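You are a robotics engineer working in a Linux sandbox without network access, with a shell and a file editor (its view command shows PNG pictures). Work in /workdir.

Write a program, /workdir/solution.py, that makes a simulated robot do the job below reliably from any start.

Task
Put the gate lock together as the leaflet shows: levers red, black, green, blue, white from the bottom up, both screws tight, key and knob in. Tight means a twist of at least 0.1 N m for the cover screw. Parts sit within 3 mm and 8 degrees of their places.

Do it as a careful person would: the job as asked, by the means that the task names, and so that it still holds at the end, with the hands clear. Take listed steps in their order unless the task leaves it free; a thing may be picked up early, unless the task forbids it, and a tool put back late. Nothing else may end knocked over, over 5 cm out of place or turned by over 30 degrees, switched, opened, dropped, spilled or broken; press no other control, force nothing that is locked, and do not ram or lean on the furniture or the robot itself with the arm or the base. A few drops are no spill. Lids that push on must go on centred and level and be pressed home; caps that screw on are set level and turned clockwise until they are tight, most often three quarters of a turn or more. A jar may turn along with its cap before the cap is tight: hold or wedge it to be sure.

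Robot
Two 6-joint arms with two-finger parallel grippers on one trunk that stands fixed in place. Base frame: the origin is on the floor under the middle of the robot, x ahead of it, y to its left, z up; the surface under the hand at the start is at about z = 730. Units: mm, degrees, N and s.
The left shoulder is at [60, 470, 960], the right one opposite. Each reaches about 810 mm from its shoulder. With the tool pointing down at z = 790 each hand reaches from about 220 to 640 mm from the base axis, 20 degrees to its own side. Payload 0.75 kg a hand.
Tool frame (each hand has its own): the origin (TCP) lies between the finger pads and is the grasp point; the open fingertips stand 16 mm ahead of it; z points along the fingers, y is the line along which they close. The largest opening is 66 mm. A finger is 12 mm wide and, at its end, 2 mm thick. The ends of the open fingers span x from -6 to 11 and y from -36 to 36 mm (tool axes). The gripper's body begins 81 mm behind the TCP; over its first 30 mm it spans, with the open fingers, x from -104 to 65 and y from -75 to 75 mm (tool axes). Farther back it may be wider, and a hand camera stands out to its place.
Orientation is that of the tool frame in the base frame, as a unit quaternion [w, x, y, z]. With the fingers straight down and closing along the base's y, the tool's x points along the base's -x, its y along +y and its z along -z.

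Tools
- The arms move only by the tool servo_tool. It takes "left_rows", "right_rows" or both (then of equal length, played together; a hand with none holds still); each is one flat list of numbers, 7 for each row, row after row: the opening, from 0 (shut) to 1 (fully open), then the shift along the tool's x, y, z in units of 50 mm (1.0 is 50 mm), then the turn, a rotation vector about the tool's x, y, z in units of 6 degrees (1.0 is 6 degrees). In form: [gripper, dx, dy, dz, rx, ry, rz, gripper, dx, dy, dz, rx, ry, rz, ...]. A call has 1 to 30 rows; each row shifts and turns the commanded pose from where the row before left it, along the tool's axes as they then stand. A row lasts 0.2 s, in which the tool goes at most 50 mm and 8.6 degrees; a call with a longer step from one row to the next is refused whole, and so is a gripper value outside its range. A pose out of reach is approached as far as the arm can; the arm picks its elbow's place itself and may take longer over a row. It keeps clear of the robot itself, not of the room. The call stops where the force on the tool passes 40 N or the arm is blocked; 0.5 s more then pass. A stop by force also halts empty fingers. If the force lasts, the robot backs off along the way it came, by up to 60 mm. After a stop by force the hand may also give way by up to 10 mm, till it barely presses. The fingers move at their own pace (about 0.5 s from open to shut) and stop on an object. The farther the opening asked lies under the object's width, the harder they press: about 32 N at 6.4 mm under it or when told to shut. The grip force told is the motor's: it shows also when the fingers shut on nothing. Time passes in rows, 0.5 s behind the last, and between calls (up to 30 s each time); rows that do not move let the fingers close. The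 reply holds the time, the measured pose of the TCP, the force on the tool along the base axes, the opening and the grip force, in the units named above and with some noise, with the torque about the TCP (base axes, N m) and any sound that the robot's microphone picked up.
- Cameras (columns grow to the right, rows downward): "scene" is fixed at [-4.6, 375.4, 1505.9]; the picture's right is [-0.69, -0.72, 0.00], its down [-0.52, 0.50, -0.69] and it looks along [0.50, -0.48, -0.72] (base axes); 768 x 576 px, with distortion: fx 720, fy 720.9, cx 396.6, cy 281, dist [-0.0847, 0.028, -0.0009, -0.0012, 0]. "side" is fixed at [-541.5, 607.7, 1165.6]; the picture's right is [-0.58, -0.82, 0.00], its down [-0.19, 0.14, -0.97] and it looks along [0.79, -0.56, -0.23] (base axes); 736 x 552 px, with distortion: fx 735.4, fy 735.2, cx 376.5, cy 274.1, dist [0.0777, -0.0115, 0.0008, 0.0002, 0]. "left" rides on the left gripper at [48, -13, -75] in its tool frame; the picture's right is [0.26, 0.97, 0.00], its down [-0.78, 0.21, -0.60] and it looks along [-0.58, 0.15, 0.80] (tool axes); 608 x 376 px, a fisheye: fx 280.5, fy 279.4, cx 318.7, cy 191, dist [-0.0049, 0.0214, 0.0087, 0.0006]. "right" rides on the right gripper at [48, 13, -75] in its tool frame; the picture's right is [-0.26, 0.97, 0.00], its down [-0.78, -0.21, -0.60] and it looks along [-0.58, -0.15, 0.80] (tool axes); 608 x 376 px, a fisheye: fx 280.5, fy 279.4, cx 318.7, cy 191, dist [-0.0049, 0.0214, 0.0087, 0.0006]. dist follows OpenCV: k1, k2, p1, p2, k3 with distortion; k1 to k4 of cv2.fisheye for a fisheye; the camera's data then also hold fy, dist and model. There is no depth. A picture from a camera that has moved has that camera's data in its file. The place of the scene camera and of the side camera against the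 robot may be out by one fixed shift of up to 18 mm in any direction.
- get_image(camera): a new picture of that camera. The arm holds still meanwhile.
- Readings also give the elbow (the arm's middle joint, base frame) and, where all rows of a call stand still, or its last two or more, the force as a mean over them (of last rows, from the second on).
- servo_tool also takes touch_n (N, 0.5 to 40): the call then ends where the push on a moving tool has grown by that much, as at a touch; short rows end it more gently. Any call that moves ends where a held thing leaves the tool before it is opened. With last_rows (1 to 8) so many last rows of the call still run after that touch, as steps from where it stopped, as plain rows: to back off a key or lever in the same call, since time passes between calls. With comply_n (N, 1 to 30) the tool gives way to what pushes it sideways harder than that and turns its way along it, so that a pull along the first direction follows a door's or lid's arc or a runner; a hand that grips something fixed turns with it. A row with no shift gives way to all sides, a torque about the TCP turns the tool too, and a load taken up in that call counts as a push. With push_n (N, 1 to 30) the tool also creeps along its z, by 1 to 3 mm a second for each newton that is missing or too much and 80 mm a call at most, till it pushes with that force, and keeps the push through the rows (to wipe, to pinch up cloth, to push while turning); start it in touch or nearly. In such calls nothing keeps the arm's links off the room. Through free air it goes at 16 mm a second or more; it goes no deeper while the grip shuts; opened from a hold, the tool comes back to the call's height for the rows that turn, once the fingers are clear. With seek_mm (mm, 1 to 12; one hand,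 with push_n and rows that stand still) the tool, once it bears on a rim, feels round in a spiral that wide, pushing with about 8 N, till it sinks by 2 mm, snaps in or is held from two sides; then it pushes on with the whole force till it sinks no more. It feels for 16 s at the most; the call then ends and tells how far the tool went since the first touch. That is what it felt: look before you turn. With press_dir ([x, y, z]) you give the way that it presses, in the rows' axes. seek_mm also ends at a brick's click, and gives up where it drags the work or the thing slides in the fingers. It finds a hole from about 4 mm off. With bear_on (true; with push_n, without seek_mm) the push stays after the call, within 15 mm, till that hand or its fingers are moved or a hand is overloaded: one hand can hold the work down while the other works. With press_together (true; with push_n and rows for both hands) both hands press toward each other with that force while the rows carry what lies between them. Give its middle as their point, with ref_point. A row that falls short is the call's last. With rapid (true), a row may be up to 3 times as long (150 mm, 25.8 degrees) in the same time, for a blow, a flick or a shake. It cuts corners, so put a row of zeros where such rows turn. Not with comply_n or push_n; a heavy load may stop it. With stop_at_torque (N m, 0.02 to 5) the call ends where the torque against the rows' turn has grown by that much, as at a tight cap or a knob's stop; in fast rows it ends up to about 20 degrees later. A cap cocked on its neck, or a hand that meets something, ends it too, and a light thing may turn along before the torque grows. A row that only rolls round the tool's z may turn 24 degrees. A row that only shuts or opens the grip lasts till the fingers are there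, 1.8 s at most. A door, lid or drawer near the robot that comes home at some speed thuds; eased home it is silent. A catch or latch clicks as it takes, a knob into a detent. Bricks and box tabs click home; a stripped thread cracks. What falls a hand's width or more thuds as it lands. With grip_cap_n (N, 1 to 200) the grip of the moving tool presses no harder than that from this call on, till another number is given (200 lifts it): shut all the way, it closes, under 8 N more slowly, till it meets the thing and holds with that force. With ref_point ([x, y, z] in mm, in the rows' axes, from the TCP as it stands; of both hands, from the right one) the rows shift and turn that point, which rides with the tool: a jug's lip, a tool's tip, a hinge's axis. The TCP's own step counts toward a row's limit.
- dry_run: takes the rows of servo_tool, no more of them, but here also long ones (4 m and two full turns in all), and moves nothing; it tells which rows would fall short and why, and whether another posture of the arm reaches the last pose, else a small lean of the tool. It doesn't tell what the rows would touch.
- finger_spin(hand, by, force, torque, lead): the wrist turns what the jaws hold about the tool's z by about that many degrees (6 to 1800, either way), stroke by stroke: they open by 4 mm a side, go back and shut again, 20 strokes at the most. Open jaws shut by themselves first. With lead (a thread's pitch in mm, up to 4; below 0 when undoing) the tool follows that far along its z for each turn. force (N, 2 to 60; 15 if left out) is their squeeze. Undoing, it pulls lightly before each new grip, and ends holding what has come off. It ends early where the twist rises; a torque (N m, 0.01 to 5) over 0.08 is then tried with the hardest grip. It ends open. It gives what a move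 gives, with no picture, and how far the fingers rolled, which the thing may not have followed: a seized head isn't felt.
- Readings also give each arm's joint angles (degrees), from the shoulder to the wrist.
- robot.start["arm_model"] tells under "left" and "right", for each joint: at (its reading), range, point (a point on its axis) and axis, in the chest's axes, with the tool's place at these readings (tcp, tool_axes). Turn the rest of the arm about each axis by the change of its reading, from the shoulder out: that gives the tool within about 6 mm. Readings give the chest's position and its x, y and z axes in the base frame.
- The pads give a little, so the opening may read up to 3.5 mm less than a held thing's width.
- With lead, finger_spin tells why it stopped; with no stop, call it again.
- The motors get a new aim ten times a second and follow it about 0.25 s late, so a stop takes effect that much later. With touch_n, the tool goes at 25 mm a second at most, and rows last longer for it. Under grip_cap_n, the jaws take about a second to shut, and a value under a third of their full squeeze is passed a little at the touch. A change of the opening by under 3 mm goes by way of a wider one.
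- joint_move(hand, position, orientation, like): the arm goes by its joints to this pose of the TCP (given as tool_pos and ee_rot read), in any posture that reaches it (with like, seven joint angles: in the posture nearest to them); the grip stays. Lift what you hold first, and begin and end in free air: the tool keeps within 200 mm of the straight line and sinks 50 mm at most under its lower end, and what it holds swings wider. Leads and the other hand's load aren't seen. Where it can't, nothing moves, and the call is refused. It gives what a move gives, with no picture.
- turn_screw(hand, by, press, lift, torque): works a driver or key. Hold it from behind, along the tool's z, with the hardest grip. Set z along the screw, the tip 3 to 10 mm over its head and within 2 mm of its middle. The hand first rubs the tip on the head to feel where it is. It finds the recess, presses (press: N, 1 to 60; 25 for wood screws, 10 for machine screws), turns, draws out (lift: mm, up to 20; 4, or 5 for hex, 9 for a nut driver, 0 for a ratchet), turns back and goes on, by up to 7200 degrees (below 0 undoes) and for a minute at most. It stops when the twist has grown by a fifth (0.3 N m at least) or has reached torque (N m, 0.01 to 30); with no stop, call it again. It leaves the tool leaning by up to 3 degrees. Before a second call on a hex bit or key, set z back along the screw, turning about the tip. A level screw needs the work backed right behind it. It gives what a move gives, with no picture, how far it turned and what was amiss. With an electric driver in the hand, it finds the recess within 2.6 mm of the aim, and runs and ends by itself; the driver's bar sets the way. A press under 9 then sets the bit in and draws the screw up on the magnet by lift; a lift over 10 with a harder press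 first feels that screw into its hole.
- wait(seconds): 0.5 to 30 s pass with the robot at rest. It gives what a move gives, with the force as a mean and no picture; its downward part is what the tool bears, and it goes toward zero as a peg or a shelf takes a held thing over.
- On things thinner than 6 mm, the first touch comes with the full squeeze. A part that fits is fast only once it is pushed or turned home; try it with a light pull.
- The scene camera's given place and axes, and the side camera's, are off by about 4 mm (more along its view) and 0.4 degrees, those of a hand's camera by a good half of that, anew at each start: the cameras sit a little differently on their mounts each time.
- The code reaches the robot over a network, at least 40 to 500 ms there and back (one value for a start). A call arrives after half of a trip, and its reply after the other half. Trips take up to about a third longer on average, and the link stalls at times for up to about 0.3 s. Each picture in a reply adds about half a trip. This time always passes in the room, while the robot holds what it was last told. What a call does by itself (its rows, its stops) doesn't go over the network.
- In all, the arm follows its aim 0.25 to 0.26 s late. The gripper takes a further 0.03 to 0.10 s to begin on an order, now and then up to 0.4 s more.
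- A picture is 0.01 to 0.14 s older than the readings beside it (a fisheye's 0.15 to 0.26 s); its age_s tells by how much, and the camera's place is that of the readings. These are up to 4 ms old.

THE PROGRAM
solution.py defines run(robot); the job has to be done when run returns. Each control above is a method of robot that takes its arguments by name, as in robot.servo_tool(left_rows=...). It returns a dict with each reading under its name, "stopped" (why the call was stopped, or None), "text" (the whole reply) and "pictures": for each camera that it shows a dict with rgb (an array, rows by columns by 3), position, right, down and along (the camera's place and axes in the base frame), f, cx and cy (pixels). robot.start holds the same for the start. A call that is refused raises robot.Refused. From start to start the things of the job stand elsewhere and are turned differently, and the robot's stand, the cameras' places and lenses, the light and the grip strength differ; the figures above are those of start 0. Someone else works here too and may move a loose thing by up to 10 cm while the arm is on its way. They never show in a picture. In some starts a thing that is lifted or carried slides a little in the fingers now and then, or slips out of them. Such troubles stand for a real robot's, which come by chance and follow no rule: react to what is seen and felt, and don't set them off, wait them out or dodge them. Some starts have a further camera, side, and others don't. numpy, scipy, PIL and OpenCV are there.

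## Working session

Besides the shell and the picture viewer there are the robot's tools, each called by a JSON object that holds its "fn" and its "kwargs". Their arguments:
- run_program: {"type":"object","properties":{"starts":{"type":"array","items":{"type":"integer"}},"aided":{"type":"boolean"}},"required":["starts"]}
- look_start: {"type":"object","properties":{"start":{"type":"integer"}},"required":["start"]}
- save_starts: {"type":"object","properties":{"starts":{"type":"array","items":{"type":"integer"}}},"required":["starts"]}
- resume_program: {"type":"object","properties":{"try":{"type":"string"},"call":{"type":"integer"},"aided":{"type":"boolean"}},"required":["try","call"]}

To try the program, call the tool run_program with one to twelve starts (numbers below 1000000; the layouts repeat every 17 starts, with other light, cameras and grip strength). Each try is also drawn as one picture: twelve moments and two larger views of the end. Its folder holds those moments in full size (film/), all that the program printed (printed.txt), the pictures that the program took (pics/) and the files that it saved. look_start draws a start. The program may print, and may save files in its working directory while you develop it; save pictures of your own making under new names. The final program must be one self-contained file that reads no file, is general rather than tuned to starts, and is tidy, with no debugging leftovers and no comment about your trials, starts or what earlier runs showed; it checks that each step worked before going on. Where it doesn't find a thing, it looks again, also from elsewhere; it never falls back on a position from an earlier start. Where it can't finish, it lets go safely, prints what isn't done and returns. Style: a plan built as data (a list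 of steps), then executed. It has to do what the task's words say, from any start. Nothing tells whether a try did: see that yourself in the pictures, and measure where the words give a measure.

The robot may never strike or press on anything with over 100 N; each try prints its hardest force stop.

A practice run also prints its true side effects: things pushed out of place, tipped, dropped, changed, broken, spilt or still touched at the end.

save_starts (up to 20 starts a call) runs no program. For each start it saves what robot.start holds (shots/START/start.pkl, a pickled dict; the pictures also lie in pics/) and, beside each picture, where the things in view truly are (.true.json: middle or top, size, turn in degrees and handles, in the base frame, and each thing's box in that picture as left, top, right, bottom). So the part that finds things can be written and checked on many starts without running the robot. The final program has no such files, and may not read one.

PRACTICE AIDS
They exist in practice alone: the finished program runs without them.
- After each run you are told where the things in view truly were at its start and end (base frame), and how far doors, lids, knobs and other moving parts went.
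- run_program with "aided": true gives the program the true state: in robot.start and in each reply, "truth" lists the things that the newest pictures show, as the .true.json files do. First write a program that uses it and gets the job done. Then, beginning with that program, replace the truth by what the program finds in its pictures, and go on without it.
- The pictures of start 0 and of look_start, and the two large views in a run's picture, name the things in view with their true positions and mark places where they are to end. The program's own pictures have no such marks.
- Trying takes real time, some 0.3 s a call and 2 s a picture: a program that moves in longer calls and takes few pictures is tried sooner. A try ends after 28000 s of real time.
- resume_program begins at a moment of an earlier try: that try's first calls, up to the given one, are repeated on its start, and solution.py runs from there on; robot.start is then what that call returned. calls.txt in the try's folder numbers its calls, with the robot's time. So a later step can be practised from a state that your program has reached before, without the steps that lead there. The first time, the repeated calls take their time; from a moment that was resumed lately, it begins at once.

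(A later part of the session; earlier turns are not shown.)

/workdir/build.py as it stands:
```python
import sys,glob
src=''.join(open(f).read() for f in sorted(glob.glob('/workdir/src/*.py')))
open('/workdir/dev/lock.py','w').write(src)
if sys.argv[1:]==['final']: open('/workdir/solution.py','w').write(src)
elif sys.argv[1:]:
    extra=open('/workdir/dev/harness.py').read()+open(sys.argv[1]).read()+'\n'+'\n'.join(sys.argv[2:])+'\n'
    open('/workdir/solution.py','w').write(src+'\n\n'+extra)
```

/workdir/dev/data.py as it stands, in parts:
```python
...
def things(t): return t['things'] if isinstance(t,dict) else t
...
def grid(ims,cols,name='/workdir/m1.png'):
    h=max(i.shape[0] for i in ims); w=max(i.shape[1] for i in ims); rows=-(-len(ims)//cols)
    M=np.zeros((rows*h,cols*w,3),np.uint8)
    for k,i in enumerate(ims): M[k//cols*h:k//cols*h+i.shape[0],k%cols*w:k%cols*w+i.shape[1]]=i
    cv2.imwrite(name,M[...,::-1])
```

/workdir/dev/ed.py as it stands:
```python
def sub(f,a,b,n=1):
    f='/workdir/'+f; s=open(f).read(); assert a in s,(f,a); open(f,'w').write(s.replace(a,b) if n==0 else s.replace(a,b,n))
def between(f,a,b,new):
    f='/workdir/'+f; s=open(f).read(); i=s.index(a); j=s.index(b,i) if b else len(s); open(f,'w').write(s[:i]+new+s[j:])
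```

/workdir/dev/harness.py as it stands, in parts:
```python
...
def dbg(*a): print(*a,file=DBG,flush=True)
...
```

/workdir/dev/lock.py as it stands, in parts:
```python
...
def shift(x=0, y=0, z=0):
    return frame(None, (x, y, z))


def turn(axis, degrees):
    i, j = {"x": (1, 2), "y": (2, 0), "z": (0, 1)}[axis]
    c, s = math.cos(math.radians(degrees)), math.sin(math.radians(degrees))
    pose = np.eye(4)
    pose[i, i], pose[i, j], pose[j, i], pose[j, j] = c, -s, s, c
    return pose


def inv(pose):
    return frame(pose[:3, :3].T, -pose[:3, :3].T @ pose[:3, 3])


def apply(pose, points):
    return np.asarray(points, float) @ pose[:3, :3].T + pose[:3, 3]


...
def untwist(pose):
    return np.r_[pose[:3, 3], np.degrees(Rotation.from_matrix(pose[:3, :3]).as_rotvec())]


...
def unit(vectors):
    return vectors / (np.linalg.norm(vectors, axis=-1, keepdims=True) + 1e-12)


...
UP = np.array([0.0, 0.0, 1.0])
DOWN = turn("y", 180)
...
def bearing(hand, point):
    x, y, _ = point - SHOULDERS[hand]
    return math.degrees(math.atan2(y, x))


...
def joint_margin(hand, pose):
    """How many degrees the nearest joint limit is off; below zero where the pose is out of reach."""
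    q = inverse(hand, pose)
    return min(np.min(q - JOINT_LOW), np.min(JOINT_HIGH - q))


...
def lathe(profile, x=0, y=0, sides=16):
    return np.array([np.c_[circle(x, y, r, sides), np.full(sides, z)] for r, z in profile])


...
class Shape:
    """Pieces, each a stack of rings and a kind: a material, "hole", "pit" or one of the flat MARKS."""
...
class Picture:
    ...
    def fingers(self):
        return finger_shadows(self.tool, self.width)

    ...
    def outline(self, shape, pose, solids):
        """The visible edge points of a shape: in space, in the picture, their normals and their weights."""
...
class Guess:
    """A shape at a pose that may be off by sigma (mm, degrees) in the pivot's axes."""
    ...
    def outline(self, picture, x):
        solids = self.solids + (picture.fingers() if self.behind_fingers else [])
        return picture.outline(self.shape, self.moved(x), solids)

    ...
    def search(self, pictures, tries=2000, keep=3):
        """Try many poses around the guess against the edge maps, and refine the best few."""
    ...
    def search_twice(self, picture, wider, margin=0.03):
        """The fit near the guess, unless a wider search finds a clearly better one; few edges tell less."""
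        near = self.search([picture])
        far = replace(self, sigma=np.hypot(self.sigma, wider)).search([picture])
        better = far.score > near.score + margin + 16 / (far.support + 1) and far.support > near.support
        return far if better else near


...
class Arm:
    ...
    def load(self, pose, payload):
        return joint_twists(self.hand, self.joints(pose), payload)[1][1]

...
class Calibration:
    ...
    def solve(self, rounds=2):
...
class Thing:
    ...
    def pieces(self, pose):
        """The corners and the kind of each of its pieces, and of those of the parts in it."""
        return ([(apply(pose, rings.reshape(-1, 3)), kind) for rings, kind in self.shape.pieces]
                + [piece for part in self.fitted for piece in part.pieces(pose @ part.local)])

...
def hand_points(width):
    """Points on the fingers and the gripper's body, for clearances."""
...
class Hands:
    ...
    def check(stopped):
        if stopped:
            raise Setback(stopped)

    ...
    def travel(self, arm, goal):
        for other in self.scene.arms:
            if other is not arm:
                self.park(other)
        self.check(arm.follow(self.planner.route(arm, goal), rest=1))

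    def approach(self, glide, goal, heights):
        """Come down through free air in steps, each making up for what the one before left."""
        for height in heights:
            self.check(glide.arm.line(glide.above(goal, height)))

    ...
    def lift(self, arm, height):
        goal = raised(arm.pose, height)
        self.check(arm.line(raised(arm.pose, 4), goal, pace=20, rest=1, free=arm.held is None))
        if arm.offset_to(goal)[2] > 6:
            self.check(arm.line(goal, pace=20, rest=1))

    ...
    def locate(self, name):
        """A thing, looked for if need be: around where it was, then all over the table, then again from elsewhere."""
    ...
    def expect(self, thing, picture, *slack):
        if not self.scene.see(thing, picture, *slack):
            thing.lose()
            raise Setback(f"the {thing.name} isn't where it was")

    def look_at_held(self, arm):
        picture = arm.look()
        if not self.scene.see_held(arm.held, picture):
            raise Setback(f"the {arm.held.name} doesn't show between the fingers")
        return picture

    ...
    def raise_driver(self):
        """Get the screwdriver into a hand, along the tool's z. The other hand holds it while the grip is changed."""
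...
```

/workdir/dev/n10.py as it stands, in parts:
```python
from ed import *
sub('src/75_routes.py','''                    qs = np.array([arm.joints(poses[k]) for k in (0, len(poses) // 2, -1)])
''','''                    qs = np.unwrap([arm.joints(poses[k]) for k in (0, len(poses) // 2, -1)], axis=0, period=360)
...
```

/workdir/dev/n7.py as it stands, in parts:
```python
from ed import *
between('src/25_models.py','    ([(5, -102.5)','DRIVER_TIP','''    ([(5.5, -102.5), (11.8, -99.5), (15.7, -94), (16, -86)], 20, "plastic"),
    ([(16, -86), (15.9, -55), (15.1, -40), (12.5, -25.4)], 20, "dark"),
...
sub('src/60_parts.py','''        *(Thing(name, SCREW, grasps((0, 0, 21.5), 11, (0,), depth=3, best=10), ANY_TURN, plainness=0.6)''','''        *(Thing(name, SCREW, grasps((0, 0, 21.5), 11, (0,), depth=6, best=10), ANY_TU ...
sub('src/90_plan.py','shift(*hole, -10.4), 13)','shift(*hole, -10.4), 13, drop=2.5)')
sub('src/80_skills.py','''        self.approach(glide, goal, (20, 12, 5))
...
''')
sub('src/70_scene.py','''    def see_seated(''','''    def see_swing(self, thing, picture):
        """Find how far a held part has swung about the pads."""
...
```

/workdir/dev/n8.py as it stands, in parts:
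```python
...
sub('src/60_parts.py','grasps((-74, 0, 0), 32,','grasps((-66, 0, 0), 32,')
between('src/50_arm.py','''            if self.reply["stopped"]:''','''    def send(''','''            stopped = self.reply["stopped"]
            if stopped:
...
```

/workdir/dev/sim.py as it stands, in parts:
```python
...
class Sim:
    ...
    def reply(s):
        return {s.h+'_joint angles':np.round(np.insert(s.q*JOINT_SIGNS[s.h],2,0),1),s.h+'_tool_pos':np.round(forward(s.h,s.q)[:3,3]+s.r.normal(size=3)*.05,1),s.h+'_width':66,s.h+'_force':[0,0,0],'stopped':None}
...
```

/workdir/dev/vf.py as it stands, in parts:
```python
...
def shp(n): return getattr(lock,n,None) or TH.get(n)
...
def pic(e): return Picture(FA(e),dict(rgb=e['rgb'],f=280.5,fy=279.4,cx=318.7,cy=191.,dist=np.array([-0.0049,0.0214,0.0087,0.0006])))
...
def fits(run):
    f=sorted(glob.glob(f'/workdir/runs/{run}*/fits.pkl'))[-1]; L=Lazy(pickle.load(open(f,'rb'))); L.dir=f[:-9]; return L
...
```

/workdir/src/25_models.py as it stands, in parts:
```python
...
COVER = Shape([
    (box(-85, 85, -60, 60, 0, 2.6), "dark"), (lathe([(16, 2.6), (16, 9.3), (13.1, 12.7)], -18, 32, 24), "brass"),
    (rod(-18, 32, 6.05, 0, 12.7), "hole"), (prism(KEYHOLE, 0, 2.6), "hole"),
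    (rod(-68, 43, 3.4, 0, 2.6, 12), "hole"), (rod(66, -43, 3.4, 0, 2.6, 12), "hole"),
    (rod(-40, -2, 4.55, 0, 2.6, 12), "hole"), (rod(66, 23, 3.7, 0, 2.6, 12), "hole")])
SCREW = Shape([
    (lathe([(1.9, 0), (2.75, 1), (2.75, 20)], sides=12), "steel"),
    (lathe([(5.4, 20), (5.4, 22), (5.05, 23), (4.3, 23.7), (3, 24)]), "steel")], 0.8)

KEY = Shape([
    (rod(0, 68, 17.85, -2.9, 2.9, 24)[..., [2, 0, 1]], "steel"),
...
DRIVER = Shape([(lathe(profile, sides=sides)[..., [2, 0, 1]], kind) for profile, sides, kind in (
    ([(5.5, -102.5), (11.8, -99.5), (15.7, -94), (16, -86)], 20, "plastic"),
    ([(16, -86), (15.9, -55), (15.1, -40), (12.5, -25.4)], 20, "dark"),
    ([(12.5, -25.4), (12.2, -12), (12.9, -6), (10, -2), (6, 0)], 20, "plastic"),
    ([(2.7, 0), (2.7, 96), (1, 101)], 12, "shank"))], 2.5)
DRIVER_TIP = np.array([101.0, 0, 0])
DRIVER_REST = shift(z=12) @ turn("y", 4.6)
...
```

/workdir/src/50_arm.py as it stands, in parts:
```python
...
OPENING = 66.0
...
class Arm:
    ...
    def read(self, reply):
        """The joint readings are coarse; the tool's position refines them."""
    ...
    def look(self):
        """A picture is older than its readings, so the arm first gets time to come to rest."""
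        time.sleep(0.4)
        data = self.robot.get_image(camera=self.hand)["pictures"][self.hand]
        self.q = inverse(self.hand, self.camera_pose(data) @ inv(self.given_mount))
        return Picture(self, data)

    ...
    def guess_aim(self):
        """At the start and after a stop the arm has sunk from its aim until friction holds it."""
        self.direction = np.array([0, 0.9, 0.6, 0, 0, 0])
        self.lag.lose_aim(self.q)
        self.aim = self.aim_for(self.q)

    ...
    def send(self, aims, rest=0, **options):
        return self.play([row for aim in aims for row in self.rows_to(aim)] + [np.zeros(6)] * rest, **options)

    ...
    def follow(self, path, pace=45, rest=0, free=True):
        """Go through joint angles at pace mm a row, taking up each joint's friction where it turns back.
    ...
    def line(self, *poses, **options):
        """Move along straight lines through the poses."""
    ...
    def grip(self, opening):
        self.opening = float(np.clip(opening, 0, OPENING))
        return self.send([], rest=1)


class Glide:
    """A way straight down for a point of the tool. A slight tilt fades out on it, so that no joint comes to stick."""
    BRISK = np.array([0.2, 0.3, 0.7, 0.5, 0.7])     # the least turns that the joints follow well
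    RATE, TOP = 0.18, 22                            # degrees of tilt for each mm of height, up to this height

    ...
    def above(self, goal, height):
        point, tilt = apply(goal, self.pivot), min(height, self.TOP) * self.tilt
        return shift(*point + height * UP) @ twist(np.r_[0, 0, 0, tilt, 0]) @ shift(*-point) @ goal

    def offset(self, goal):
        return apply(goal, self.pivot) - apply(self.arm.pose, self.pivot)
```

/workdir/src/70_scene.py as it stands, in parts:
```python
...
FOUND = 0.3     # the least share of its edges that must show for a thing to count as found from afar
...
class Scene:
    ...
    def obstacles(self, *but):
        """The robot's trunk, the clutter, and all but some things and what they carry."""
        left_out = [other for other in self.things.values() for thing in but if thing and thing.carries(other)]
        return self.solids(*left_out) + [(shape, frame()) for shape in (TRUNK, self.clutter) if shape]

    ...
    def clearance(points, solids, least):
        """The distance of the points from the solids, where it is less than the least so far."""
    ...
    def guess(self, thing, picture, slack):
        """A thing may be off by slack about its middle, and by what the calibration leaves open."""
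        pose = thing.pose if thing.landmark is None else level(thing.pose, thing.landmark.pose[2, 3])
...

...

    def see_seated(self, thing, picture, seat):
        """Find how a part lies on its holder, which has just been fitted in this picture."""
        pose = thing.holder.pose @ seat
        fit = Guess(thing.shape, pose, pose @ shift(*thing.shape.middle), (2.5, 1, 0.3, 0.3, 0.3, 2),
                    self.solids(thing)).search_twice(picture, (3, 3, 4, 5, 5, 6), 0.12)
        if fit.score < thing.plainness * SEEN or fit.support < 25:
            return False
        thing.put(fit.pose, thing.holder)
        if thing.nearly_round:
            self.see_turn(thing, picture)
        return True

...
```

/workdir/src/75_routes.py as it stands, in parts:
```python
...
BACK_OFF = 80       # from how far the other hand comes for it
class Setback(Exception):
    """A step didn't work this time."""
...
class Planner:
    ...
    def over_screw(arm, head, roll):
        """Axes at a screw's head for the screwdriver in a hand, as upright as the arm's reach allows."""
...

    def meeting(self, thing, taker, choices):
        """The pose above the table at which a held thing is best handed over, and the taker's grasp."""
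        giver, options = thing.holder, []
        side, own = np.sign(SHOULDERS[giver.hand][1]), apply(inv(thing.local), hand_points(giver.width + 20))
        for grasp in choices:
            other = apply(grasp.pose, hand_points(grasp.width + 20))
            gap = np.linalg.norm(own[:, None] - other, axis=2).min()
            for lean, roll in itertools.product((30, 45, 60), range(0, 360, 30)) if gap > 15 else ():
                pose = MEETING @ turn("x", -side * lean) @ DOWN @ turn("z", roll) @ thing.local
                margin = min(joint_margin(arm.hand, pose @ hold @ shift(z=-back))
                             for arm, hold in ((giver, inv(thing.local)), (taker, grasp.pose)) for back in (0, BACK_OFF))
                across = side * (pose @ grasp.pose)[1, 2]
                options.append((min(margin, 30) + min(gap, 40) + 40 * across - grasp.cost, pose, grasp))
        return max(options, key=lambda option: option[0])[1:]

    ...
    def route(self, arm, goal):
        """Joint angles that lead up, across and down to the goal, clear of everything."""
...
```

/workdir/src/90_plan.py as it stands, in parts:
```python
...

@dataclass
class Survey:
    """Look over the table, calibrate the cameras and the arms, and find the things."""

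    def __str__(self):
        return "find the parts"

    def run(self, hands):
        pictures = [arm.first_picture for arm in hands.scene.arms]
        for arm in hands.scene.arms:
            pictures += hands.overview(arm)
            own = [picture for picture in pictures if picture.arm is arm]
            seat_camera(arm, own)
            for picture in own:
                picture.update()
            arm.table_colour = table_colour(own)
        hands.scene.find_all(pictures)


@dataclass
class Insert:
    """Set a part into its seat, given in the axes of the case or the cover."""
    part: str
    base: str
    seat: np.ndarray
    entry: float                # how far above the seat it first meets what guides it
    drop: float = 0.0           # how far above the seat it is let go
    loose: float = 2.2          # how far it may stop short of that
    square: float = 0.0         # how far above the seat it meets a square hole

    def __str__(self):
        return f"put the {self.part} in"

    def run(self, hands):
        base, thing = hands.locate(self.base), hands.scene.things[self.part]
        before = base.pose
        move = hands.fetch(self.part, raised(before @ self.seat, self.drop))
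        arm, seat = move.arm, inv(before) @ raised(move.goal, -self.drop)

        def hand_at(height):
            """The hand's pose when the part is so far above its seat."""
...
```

```bash
cd /workdir; cp -r src dev/src_bak4; cd dev; cat > e1.py <<'E'
from ed import *
sub('src/25_models.py','''DRIVER_TIP = np.array''','''SHANK = Shape([DRIVER.pieces[-1]], 1.5)
DRIVER_TIP = np.array''')
sub('src/50_arm.py','''        return self.send([], rest=1)
''','''        return self.send([], rest=1)

    def turn_screw(self, **options):
        self.read(self.robot.turn_screw(hand=self.hand, **options))
        self.guess_aim()
        return self.reply["stopped"]
''')
sub('src/70_scene.py','''    def see_seated(''','''    def see_tip(self, driver, screw, picture):
        """Where the screwdriver's tip and a screw's head lie on the cover, as the other hand sees them from the side."""
        cover = screw.holder
        fit = self.guess(cover, picture, (3, 3, 3, 0.4, 0.4, 1)).search_twice(picture, (6, 6, 6, 0, 0, 2))
        head, pose = fit.pose @ screw.local @ SCREW_TOP, fit.pose @ inv(cover.pose) @ driver.pose
        shank = Guess(SHANK, pose, pose @ shift(*DRIVER_TIP), (1.5, 3, 3, 0.1, 1, 1)).search([picture])
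        solids = [(COVER, fit.pose), (DRIVER, shank.pose)]
        top = Guess(SCREW, head @ inv(SCREW_TOP), head, (0.8, 0.8, 2, 1, 1, 0.1), solids).search([picture])
        if min(fit.score, shank.score, top.score) < FOUND:
            return None
        return apply(shank.pose, DRIVER_TIP), (top.pose @ SCREW_TOP)[:3, 3]

    def see_seated(''')
sub('src/25_models.py','''KEY = Shape''','''SCREW_TOP = shift(z=24)

KEY = Shape''')
sub('src/75_routes.py','''    def meeting(''','''    def side_views(self, arm, point):
        """An arc of poses from which a hand's camera sees a point from the side."""
        solids, arcs = self.scene.obstacles(), []
        for lean in (55, 45):
            poses = [shift(*point) @ turn("z", bearing(arm.hand, point) + azimuth) @ turn("y", -lean) @ DOWN @ shift(z=-75)
                     for azimuth in range(-90, 91, 15)]
            margins = [min(joint_margin(arm.hand, pose) - 3, joint_margin(arm.hand, pose @ shift(z=-BACK_OFF)),
                           self.scene.clearance(apply(pose, hand_points(OPENING)), solids, 25) - 8) for pose in poses]
            for count in (6, 5, 4, 3):
                arcs += [(15 * count + min(margins[k:k + count]), poses[k:k + count])
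                         for k in range(len(poses) - count + 1) if min(margins[k:k + count]) > 0]
        if not arcs:
            raise Setback("the other hand can't get a look at the screw")
        return max(arcs, key=lambda arc: arc[0])[1]

    def meeting(''')
between('src/90_plan.py','@dataclass\nclass Tighten','@dataclass\nclass PutBack','''@dataclass
class Tighten:
    """Drive a screw down till it is tight. The other hand's camera guides the tip onto its head."""
    part: str
    hole: tuple

    def __str__(self):
        return f"tighten the {self.part}"

    def run(self, hands):
        cover, screw = hands.locate("cover"), hands.scene.things[self.part]
        driver = hands.raise_driver()
        arm = driver.holder
        self.aim(hands, arm, cover, screw)
        for _ in range(3):
            stopped = arm.turn_screw(by=3000, press=PRESS, lift=4, torque=0.3)
            dbg('  turned', arm.q, arm.twist, arm.force)
            if stopped:
                break
        hands.lift(arm, 25)
        hands.look_at_held(arm)
        dbg('  tip', apply(driver.local, DRIVER_TIP))

    def aim(self, hands, arm, cover, screw):
        driver, watcher = arm.held, next(other for other in hands.scene.arms if other is not arm)
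        bias = np.zeros(3)

        def goal():
            head = (screw.pose @ SCREW_TOP)[:3, 3] + 6 * UP
            return hands.planner.over_screw(arm, head - bias, 0) @ shift(*-apply(driver.local, DRIVER_TIP))

        glide = Glide(arm, goal(), driver.local @ shift(*DRIVER_TIP))
        hands.travel(arm, glide.above(goal(), 20))
        hands.expect(cover, hands.look_at_held(arm))
        arc = hands.planner.side_views(watcher, (screw.pose @ SCREW_TOP)[:3, 3])
        watcher.opening = OPENING
        hands.check(watcher.follow(hands.planner.route(watcher, arc[0] @ shift(z=-BACK_OFF))))
        hands.check(watcher.line(arc[0], rest=1))
        for _ in range(4):
            hands.approach(glide, goal(), (14, 9, 4, 0))
            rows = []
            for last in (False, True):
                picture = watcher.look()
                seen = hands.scene.see_tip(driver, screw, picture)
                if seen:
                    across = unit(np.cross(UP, seen[1] - picture.eye))
                    rows.append(np.r_[across, across @ (seen[0] - seen[1])])
                    dbg('  seen', rows[-1], seen[0] - seen[1], seen[1])
                if not last:
                    hands.check(watcher.line(*arc[1:], rest=1))
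                    arc.reverse()
            if len(rows) < 2:
                raise Setback("the tip doesn't show over the screw")
            rows = np.array(rows)
            miss = np.r_[np.linalg.solve(rows[:, :2], rows[:, 3]), 0]
            dbg('  miss', miss, -glide.offset(goal()), bias)
            if np.linalg.norm(miss) < 1.0:
                break
            bias = bias + miss + glide.offset(goal()) * (1, 1, 0)
        hands.check(watcher.line(arc[0] @ shift(z=-BACK_OFF)))


''')
E
python3 e1.py; cd ..; python3 build.py dev/x0.py "STEPS=[14,15,16]" "LIMIT=20" "ATTEMPTS=1" "FAILS=3" "PRESS=10" "RESUME='/workdir/runs/047_start69/ck14.pkl'"; python3 - <<'E'
import pickle,gzip,sys
sys.path.insert(0,'/workdir/dev')
E
grep -n "first screw" -B1 -A3 runs/047_start69/dbg.txt | tail -20; grep -n "seated" runs/047_start69/dbg.txt
```

```text
85-   #35 c85 SCREW 0.48/43 [-1.44 -0.24 -0.09 -0.   -0.02  0.05]
--
112-   #49 c107 SCREW 0.59/45 [ 0.53 -0.18 -0.9   0.43  0.59  0.02]
113:  seated first screw True [ 0.36 -0.29 -0.01  0.01  0.    0.02]
114:  TRUE 12 first screw [array([-67.8,  43.6,  31. , -57. ])]
115-STEP 13 put the second screw in call 107 t 190.8 wall 276
116-  move right lean 7 w 11 cost 1.2 True [268.62  34.84 729.99] [ 314.53 -150.51  748.73]
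117-   #50 c110 SCREW 0.63/63 [-1.11  1.54 -0.01 -0.02  0.    0.01]
--
147-  TRUE 13 second screw [array([  65.8,  -43.5,   31. , -121. ]), array([-67.8,  43.6,  31. , -56. ])]
148:STEP 14 tighten the first screw call 132 t 227.8 wall 321
149-   #66 c134 DRIVER 0.46/237 [ 1.93 -0.52  0.6   0.    0.28  0.54]
150-   #67 c134 DRIVER 0.47/242 [ 2.   -0.56  0.68  0.    0.3   0.52]
151-  approach 5 [0.34 2.65 0.99] [ 0.23 -0.03 -0.33]
--
164-  SETBACK 145 the screw is out of reach
165:  TRUE 14 first screw [array([  65.8,  -43.5,   31. , -121. ]), array([-67.8,  43.6,  31. , -56. ])]
166-  grip right 0 -> 31.9 4.5
167-  lower [0.61 1.9  0.27] [-1.1 -1.2  7.6]
168-  grip right 42 -> 41.5 0.0
38:  seated follower True [ 0.18 -0.01  0.05  0.03 -0.05  0.56]
113:  seated first screw True [ 0.36 -0.29 -0.01  0.01  0.    0.02]
146:  seated second screw True [-1.57  0.45 -0.01 -0.01 -0.   -0.  ]
```

{"fn": "resume_program", "kwargs": {"try": "047_start69", "call": 132, "aided": true}}

```text
start 69: the program ran to its end; ended at 359 s after 71 calls; force stops 0; side effects: none; picture: runs/056_start69/film.png
truly, at the start (base frame, mm): lock case middle [408.0, -64.0, 748.0], turned -86.0 degrees; dead bolt middle [362.0, -250.0, 742.0], turned 89.0 degrees; brass ward ring middle [570.0, 152.0, 734.0], turned 164.0 degrees; red-marked lock lever middle [447.0, 190.0, 746.0], turned -90.0 degrees; black-marked lock lever middle [293.0, 190.0, 746.0], turned -90.0 degrees; green-marked lock lever middle [500.0, 190.0, 746.0], turned -90.0 degrees; blue-marked lock lever middle [344.0, 190.0, 746.0], turned -90.0 degrees; white-marked lock lever middle [394.0, 190.0, 746.0], turned -90.0 degrees; bevelled latch middle [276.0, -320.0, 742.0], turned 64.0 degrees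; brass follower middle [427.0, 281.0, 743.0], turned 91.0 degrees; lock cover plate middle [517.0, -306.0, 751.0], turned -88.0 degrees; gate key middle [527.0, -33.0, 779.0], turned -92.0 degrees; brass door knob middle [556.0, -79.0, 767.0], turned 178.0 degrees; cover screw middle [269.0, 35.0, 742.0], turned -116.0 degrees; cover screw middle [254.0, 125.0, 742.0], turned -74.0 degrees; lever rest middle [395.0, 190.0, 737.0], turned -90.0 degrees
truly, at the end (base frame, mm): lock case middle [356.0, -83.0, 748.0], turned -87.0 degrees; dead bolt middle [362.0, -250.0, 742.0], turned 89.0 degrees; brass ward ring middle [570.0, 152.0, 734.0], turned 164.0 degrees; red-marked lock lever middle [447.0, 190.0, 746.0], turned -90.0 degrees; black-marked lock lever middle [293.0, 190.0, 746.0], turned -90.0 degrees; green-marked lock lever middle [500.0, 190.0, 746.0], turned -90.0 degrees; blue-marked lock lever middle [344.0, 190.0, 746.0], turned -90.0 degrees; white-marked lock lever middle [394.0, 190.0, 746.0], turned -90.0 degrees; bevelled latch middle [276.0, -320.0, 742.0], turned 64.0 degrees; lock cover plate middle [356.0, -83.0, 767.0], turned -88.0 degrees; gate key middle [527.0, -33.0, 779.0], turned -92.0 degrees; brass door knob middle [556.0, -79.0, 767.0], turned 178.0 degrees; cover screw middle [316.0, -151.0, 761.0], turned -121.0 degrees; cover screw middle [395.0, -13.0, 761.0], turned -56.0 degrees; lever rest middle [395.0, 190.0, 737.0], turned -90.0 degrees; cover rest middle [517.0, -305.0, 737.0], turned -88.0 degrees
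tighten the first screw: the tip doesn't show over the screw
FAILED 15 from call 169
tighten the second screw: the hands can't get at the screwdriver
FAILED 16 from call 203
end 203 358.9
cpu 9 MB 133
```

```bash
cd /workdir; sed -n '/STEP 15/,$p' runs/056_start69/dbg.txt | cut -c1-220 | head -90
```

```text
STEP 15 tighten the first screw call 169 t 291.2 wall 75
   #24 c170 DRIVER 0.49/287 [ 0.14  0.37  0.2   0.2  -1.6  -0.2 ]
   #25 c170 DRIVER 0.48/279 [ 0.09  0.36  0.17  0.2  -1.67 -0.74]
  tip right [[ -2.83  -0.14 168.67]
 [  1.63   0.43   1.73]]
  MOVED cross screwdriver [388.0, 6.0, 936.0] [396.0, -19.0, 898.0] 87.0 73.0
   #26 c173 DRIVER 0.52/303 [ 0.2   0.34  0.29  0.24 -1.56 -0.22]
   #27 c173 DRIVER 0.53/324 [-0.27 -0.02  1.16 -0.07 -1.11 -0.32]
   #28 c173 COVER 0.81/440 [ 0.39  0.43 -0.15  0.05 -0.08 -0.26]
   #29 c173 COVER 0.81/440 [ 0.4   0.43 -0.16  0.05 -0.08 -0.26]
  approach 0 [ 0.43 -0.29  0.45] [ 0.09 -0.12 -0.03]
  MOVED cross screwdriver [396.0, -19.0, 898.0] [396.0, -14.0, 877.0] 73.0 58.0
   #30 c180 COVER 0.51/546 [ 0.48 -0.92 -0.11  0.31 -0.17  0.28]
   #31 c180 COVER 0.52/466 [ 1.91 -3.62 -0.94  0.51 -0.39  0.55]
   #32 c180 SHANK 0.50/203 [ 0.23 -0.68  0.67 -0.    0.01  0.78]
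   #33 c180 SCREW 0.73/54 [ 0.12  0.09 -0.17 -0.01 -0.06 -0.  ]
  seen [ 0.82 -0.57  0.    1.04] [ 1.21 -0.08  6.43] [392.63 -12.81 772.75]
   #34 c182 COVER 0.57/636 [ 0.04 -0.    0.25  0.2  -0.12  0.19]
   #35 c182 COVER 0.57/636 [ 0.04 -0.    0.25  0.2  -0.12  0.2 ]
   #36 c182 SHANK 0.75/304 [-0.02  2.32  0.14  0.    0.93  0.32]
   #37 c182 SCREW 0.63/45 [-0.06 -0.24  0.06 -0.05 -0.03 -0.  ]
  seen [ 0.91  0.41 -0.   -0.56] [-1.16  1.25  6.4 ] [393.27 -12.42 773.31]
  miss [ 0.13 -1.66  0.  ] [ 0.43 -0.29  0.45] [0. 0. 0.]
  approach 0 [-0.23  0.26 -0.37] [-0.19 -0.09  0.15]
   #38 c187 COVER 0.57/627 [-0.25 -0.22  0.08  0.2  -0.08  0.16]
   #39 c187 COVER 0.57/628 [-0.25 -0.22  0.07  0.21 -0.08  0.17]
   #40 c187 SHANK 0.74/302 [-0.01  2.47  0.28  0.    0.94  0.29]
   #41 c187 SCREW 0.66/47 [-0.09 -0.15 -0.35 -0.   -0.04  0.  ]
  seen [ 0.91  0.41 -0.   -0.12] [-1.61  3.31  5.99] [393.14 -12.09 772.78]
   #42 c189 COVER 0.46/477 [ 3.47 -1.57 -0.82  0.13  0.1  -0.08]
   #43 c189 COVER 0.47/483 [ 3.94 -1.99 -1.12  0.03  0.05 -0.13]
   #44 c189 SHANK 0.52/203 [ 0.69  1.3   0.76 -0.   -0.02  0.58]
   #45 c189 SCREW 0.25/18 [-0.34 -0.07 -0.76 -0.03  0.07 -0.  ]
  SETBACK 189 the tip doesn't show over the screw
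  TRUE 15 first screw [array([  65.8,  -43.5,   31. , -121. ]), array([-67.8,  43.6,  31. , -56. ])]
  lower [0.74 3.02 6.28] [-1.   1.  13.7]
  lower [-0.06  1.29  0.66] [0.  1.8 2.5]
  grip right 42 -> 42.0 0.0
  MOVED cross screwdriver [396.0, -12.0, 877.0] [252.0, -107.0, 745.0] 62.0 -95.0
   #46 c202 DRIVER 0.64/446 [-1.07  3.02 -0.07 -0.02  0.01  0.12]
   #47 c202 DRIVER 0.64/446 [-1.06  3.02 -0.07 -0.02  0.02  0.12]
STEP 16 tighten the second screw call 203 t 358.9 wall 138
  SETBACK 203 the hands can't get at the screwdriver
  TRUE 16 second screw [array([  65.8,  -43.5,   31. , -121. ]), array([-67.9,  42.6,  31. , -56. ])]
```

```bash
cd /workdir/dev; cat > z2.py <<'E'
from vf import *
L=fits(sys.argv[1]); ims=[]
for i in map(int,sys.argv[2].split(',')):
    e=L[i]; p=pic(e); S=3
    im=cv2.resize(p.rgb,None,fx=S,fy=S,interpolation=cv2.INTER_CUBIC); im=(255*(im/255.)**0.7).astype(np.uint8)
    for k,col in ((i-2,(255,0,0)),(i-1,(0,255,0)),(i,(0,255,255))):
        for u in p.outline(shp(L[k]['name']),L[k]['fit'],p.fingers())[1]:
            a,b=np.round((u+.5)*S-.5).astype(int); im[b:b+2,a:a+2]=col
    ims.append(im[:750,450:1350])
grid(ims,2)
E
python3 z2.py 056 33,37,41,45
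```

```text
(no output)
```

View /workdir/m1.png

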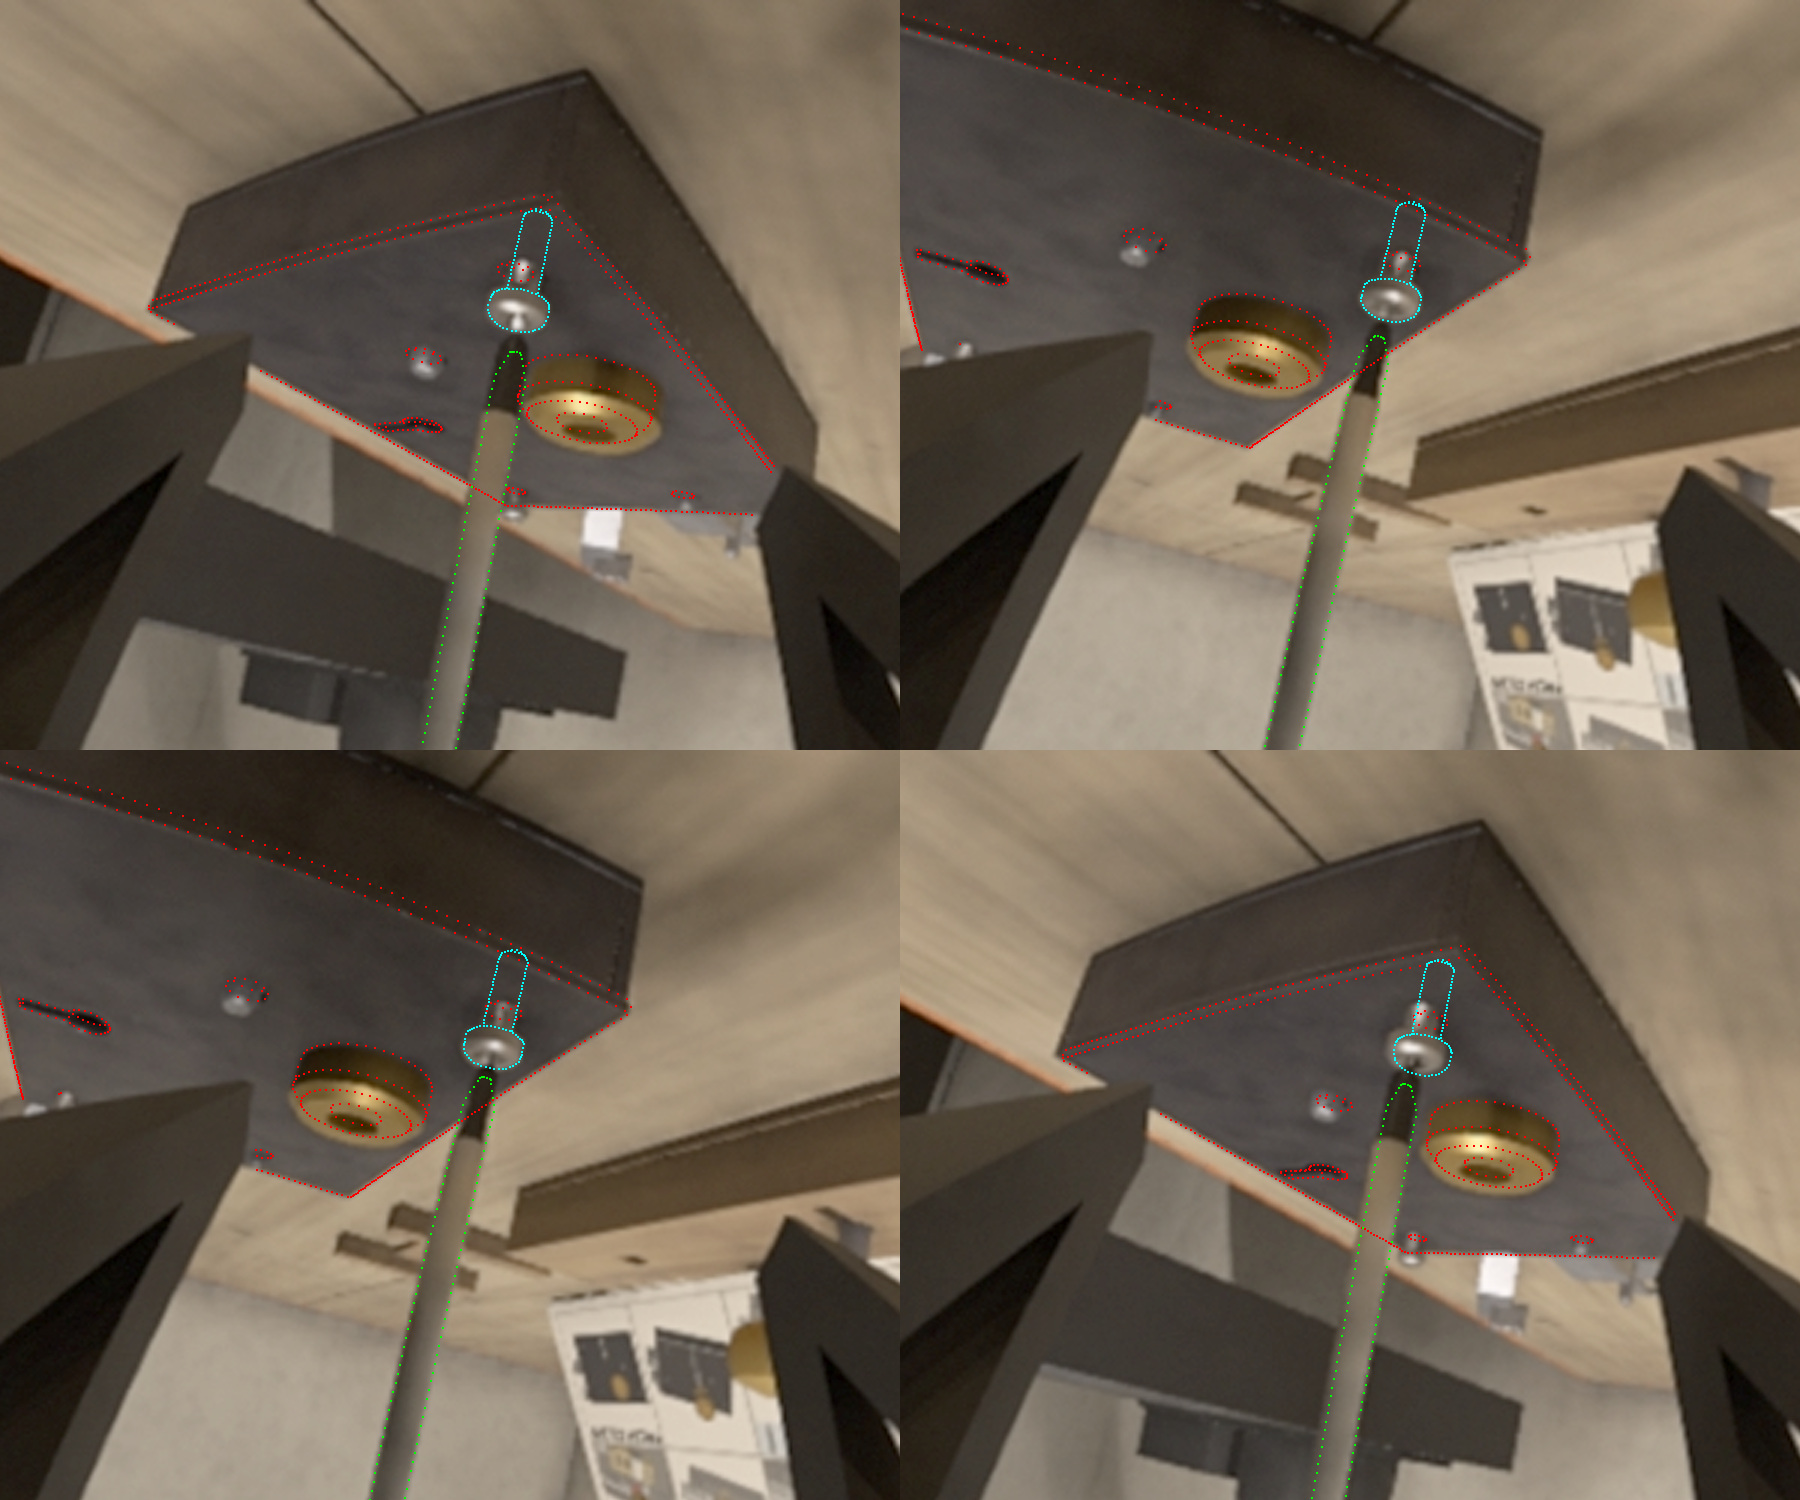

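```bash
cd /workdir; python3 - <<'E'
import json,glob
for f in sorted(glob.glob('shots/1/pics/*scene*.true.json'))[:1]:
    d=json.load(open(f)); d=d['things'] if isinstance(d,dict) else d
    for x in d:
        if 'screw' in x['name']: print(x)
E
cd dev; cat > z3.py <<'E'
from vf import *
L=fits('056')
for r,tipr,l0,l1 in ((2.7,1,96,101),(2.5,1.3,97,103.5),(2.55,1.3,97,103.5),(2.4,1.3,97,103.5),(2.5,1.6,90,103.5),(2.5,1.2,99,103.5)):
  for mid in (0,1):
    pieces=[(lathe([(r,0),(r,l0),(tipr,l1)],sides=12)[...,[2,0,1]],'shank')]
    if mid: pieces=[(lathe([(r,0),(r,89)],sides=12)[...,[2,0,1]],'shank'),(lathe([(r-.3,89),(r-.3,l0),(tipr,l1)],sides=12)[...,[2,0,1]],'shank')]
    sh=Shape(pieces,1.5); out=[]
    for i in (32,36,40,44):
        e=L[i]; p=pic(e); f=Guess(sh,e['guess'],e['pivot'],(1.5,3,3,.1,1,1)).search([p])
        out.append(f"{f.score:.2f} {untwist(inv(e['pivot'])@f.pose@inv(e['guess'])@e['pivot'])[:3].round(1)}")
    print(r,tipr,l0,l1,mid,out)
for i in (33,37,41,45):
    e=L[i]; p=pic(e); c=L[i-2]
    pose=c['guess']@inv(c['fit'])@e['guess']
    f=Guess(SCREW,pose,pose@SCREW_TOP,(2.5,2.5,2.5,1,1,.1),[(COVER,c['guess'])]).search([p]); print(f.score,f.support,(f.pose@SCREW_TOP)[:3,3])
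E
cd ..; python3 build.py; cd dev; python3 z3.py
```

```text
{'name': 'cover screw', 'centre': [269.0, 35.0, 742.0], 'size': [11.0, 11.0, 24.0], 'yaw': -116.0, 'tilt': 0, 'foot_top_z': [730.0, 754.0], 'box': [433, 404, 443, 422]}
{'name': 'cover screw', 'centre': [254.0, 125.0, 742.0], 'size': [11.0, 11.0, 24.0], 'yaw': -74.0, 'tilt': 0, 'foot_top_z': [730.0, 754.0], 'box': [379, 446, 389, 465]}
{'name': 'cross screwdriver', 'centre': [250.0, -108.0, 745.0], 'size': [204.0, 34.0, 31.0], 'yaw': -95.0, 'tilt': 0, 'foot_top_z': [730.0, 761.0], 'handles': [[255.0, -51.0, 745.0]], 'box': [465, 354, 577, 412]}
2.7 1 96 101 0 ['0.50 [ 0.2 -0.7  0.7]', '0.75 [-0.   2.3  0.1]', '0.74 [-0.   2.5  0.3]', '0.52 [0.7 1.3 0.8]']
2.7 1 96 101 1 ['0.51 [ 0.4 -0.8  0.6]', '0.76 [-0.1  2.2  0.1]', '0.74 [-0.3  2.1  0. ]', '0.53 [0.8 1.2 0.9]']
2.5 1.3 97 103.5 0 ['0.56 [ 0.6 -0.9  0.8]', '0.55 [0.1 2.7 0.6]', '0.54 [-0.3  2.1  0.2]', '0.54 [0.7 1.  0.5]']
2.5 1.3 97 103.5 1 ['0.57 [ 0.5 -1.   0.4]', '0.57 [-0.1  2.5  0.4]', '0.58 [-0.2  2.   0.1]', '0.58 [0.8 0.9 0.8]']
2.55 1.3 97 103.5 0 ['0.56 [ 0.8 -0.8  0.9]', '0.62 [0.1 2.7 0.6]', '0.61 [-0.4  2.4  0.4]', '0.52 [0.8 1.1 0.9]']
2.55 1.3 97 103.5 1 ['0.56 [ 0.6 -0.9  0.2]', '0.63 [-0.2  2.6  0.4]', '0.64 [-0.4  2.4  0.3]', '0.56 [0.8 1.  0.8]']
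2.4 1.3 97 103.5 0 ['0.58 [ 0.3 -1.1  0.4]', '0.44 [0.1 2.5 0.7]', '0.47 [-0.2  1.8  0. ]', '0.57 [0.6 0.8 0.4]']
2.4 1.3 97 103.5 1 ['0.59 [ 0.5 -1.1  0.5]', '0.47 [0.  2.2 0.3]', '0.50 [-0.1  1.7 -0. ]', '0.60 [0.8 0.8 0.9]']
2.5 1.6 90 103.5 0 ['0.56 [ 0.5 -1.   0.4]', '0.57 [0.  2.6 0.5]', '0.56 [-0.4  1.8  0.1]', '0.56 [0.5 0.9 0.1]']
2.5 1.6 90 103.5 1 ['0.56 [ 0.5 -1.   0.4]', '0.59 [-0.2  2.6  0.5]', '0.58 [-0.2  1.8  0.1]', '0.57 [0.8 0.9 0.8]']
2.5 1.2 99 103.5 0 ['0.55 [ 0.7 -0.8  0.8]', '0.55 [0.1 2.7 0.6]', '0.55 [-0.2  2.1  0.1]', '0.56 [0.7 1.  0.8]']
2.5 1.2 99 103.5 1 ['0.57 [ 0.6 -1.   0.2]', '0.57 [-0.1  2.5  0.4]', '0.58 [-0.2  2.1  0.1]', '0.58 [0.8 0.9 0.9]']
0.7279790948826282 56.677290861343906 [394.69 -10.01 774.47]
0.6277934287692164 45.03712065673171 [393.24 -12.48 773.29]
0.6730319348502874 45.6421096915808 [393.15 -12.16 772.71]
0.6249621620959225 46.28787312620257 [393.67 -11.5  773.51]
```

```bash
cd /workdir/dev; cat > e2.py <<'E'
from ed import *
sub('src/25_models.py','[(2.7, 0), (2.7, 96), (1, 101)]','[(2.6, 0), (2.6, 97), (1.3, 103)]')
sub('src/25_models.py','np.array([101.0, 0, 0])','np.array([103.0, 0, 0])')
between('src/70_scene.py','    def see_tip(','    def see_seated(','''    def see_tip(self, driver, screw, picture):
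        """The screwdriver's tip and a screw's head, as the other hand sees them from the side."""
        shank = Guess(SHANK, driver.pose, driver.pose @ shift(*DRIVER_TIP), (2, 4, 4, 0.1, 1, 1)).search([picture])
        head = Guess(SCREW, screw.pose, screw.pose @ SCREW_TOP, (2.5, 2.5, 2.5, 1, 1, 0.1),
                     [(COVER, screw.holder.pose), (DRIVER, shank.pose)]).search([picture])
        if min(shank.score, head.score) < FOUND:
            return None
        return apply(shank.pose, DRIVER_TIP), (head.pose @ SCREW_TOP)[:3, 3]

''')
E
python3 e2.py; cd ..; python3 build.py dev/x0.py "STEPS=[14,15,16]" "LIMIT=20" "ATTEMPTS=1" "FAILS=3" "PRESS=10" "RESUME='/workdir/runs/047_start69/ck14.pkl'"
```

```text
(no output)
```

{"fn": "resume_program", "kwargs": {"try": "047_start69", "call": 132, "aided": true}}

```text
start 69: the program ran to its end; ended at 507 s after 139 calls; force stops 0; side effects: none; picture: runs/057_start69/film.png
truly, at the start (base frame, mm): lock case middle [408.0, -64.0, 748.0], turned -86.0 degrees; dead bolt middle [362.0, -250.0, 742.0], turned 89.0 degrees; brass ward ring middle [570.0, 152.0, 734.0], turned 164.0 degrees; red-marked lock lever middle [447.0, 190.0, 746.0], turned -90.0 degrees; black-marked lock lever middle [293.0, 190.0, 746.0], turned -90.0 degrees; green-marked lock lever middle [500.0, 190.0, 746.0], turned -90.0 degrees; blue-marked lock lever middle [344.0, 190.0, 746.0], turned -90.0 degrees; white-marked lock lever middle [394.0, 190.0, 746.0], turned -90.0 degrees; bevelled latch middle [276.0, -320.0, 742.0], turned 64.0 degrees; brass follower middle [427.0, 281.0, 743.0], turned 91.0 degrees; lock cover plate middle [517.0, -306.0, 751.0], turned -88.0 degrees; gate key middle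 [527.0, -33.0, 779.0], turned -92.0 degrees; brass door knob middle [556.0, -79.0, 767.0], turned 178.0 degrees; cover screw middle [269.0, 35.0, 742.0], turned -116.0 degrees; cover screw middle [254.0, 125.0, 742.0], turned -74.0 degrees; lever rest middle [395.0, 190.0, 737.0], turned -90.0 degrees
truly, at the end (base frame, mm): lock case middle [356.0, -83.0, 748.0], turned -87.0 degrees; dead bolt middle [362.0, -250.0, 742.0], turned 89.0 degrees; brass ward ring middle [570.0, 152.0, 734.0], turned 164.0 degrees; red-marked lock lever middle [447.0, 190.0, 746.0], turned -90.0 degrees; black-marked lock lever middle [293.0, 190.0, 746.0], turned -90.0 degrees; green-marked lock lever middle [500.0, 190.0, 746.0], turned -90.0 degrees; blue-marked lock lever middle [344.0, 190.0, 746.0], turned -90.0 degrees; white-marked lock lever middle [394.0, 190.0, 746.0], turned -90.0 degrees; bevelled latch middle [276.0, -320.0, 742.0], turned 64.0 degrees; brass follower middle [387.0, -60.0, 747.0], turned -87.0 degrees; lock cover plate middle [356.0, -83.0, 767.0], turned -88.0 degrees; gate key middle [527.0, -33.0, 779.0], turned -92.0 degrees; brass door knob middle [556.0, -79.0, 767.0], turned 178.0 degrees; cover screw middle [316.0, -151.0, 761.0], turned -122.0 degrees; cover screw middle [396.0, -13.0, 761.0], turned -57.0 degrees; lever rest middle [395.0, 190.0, 737.0], turned -90.0 degrees
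end 258 477.0
cpu 13 MB 134
```

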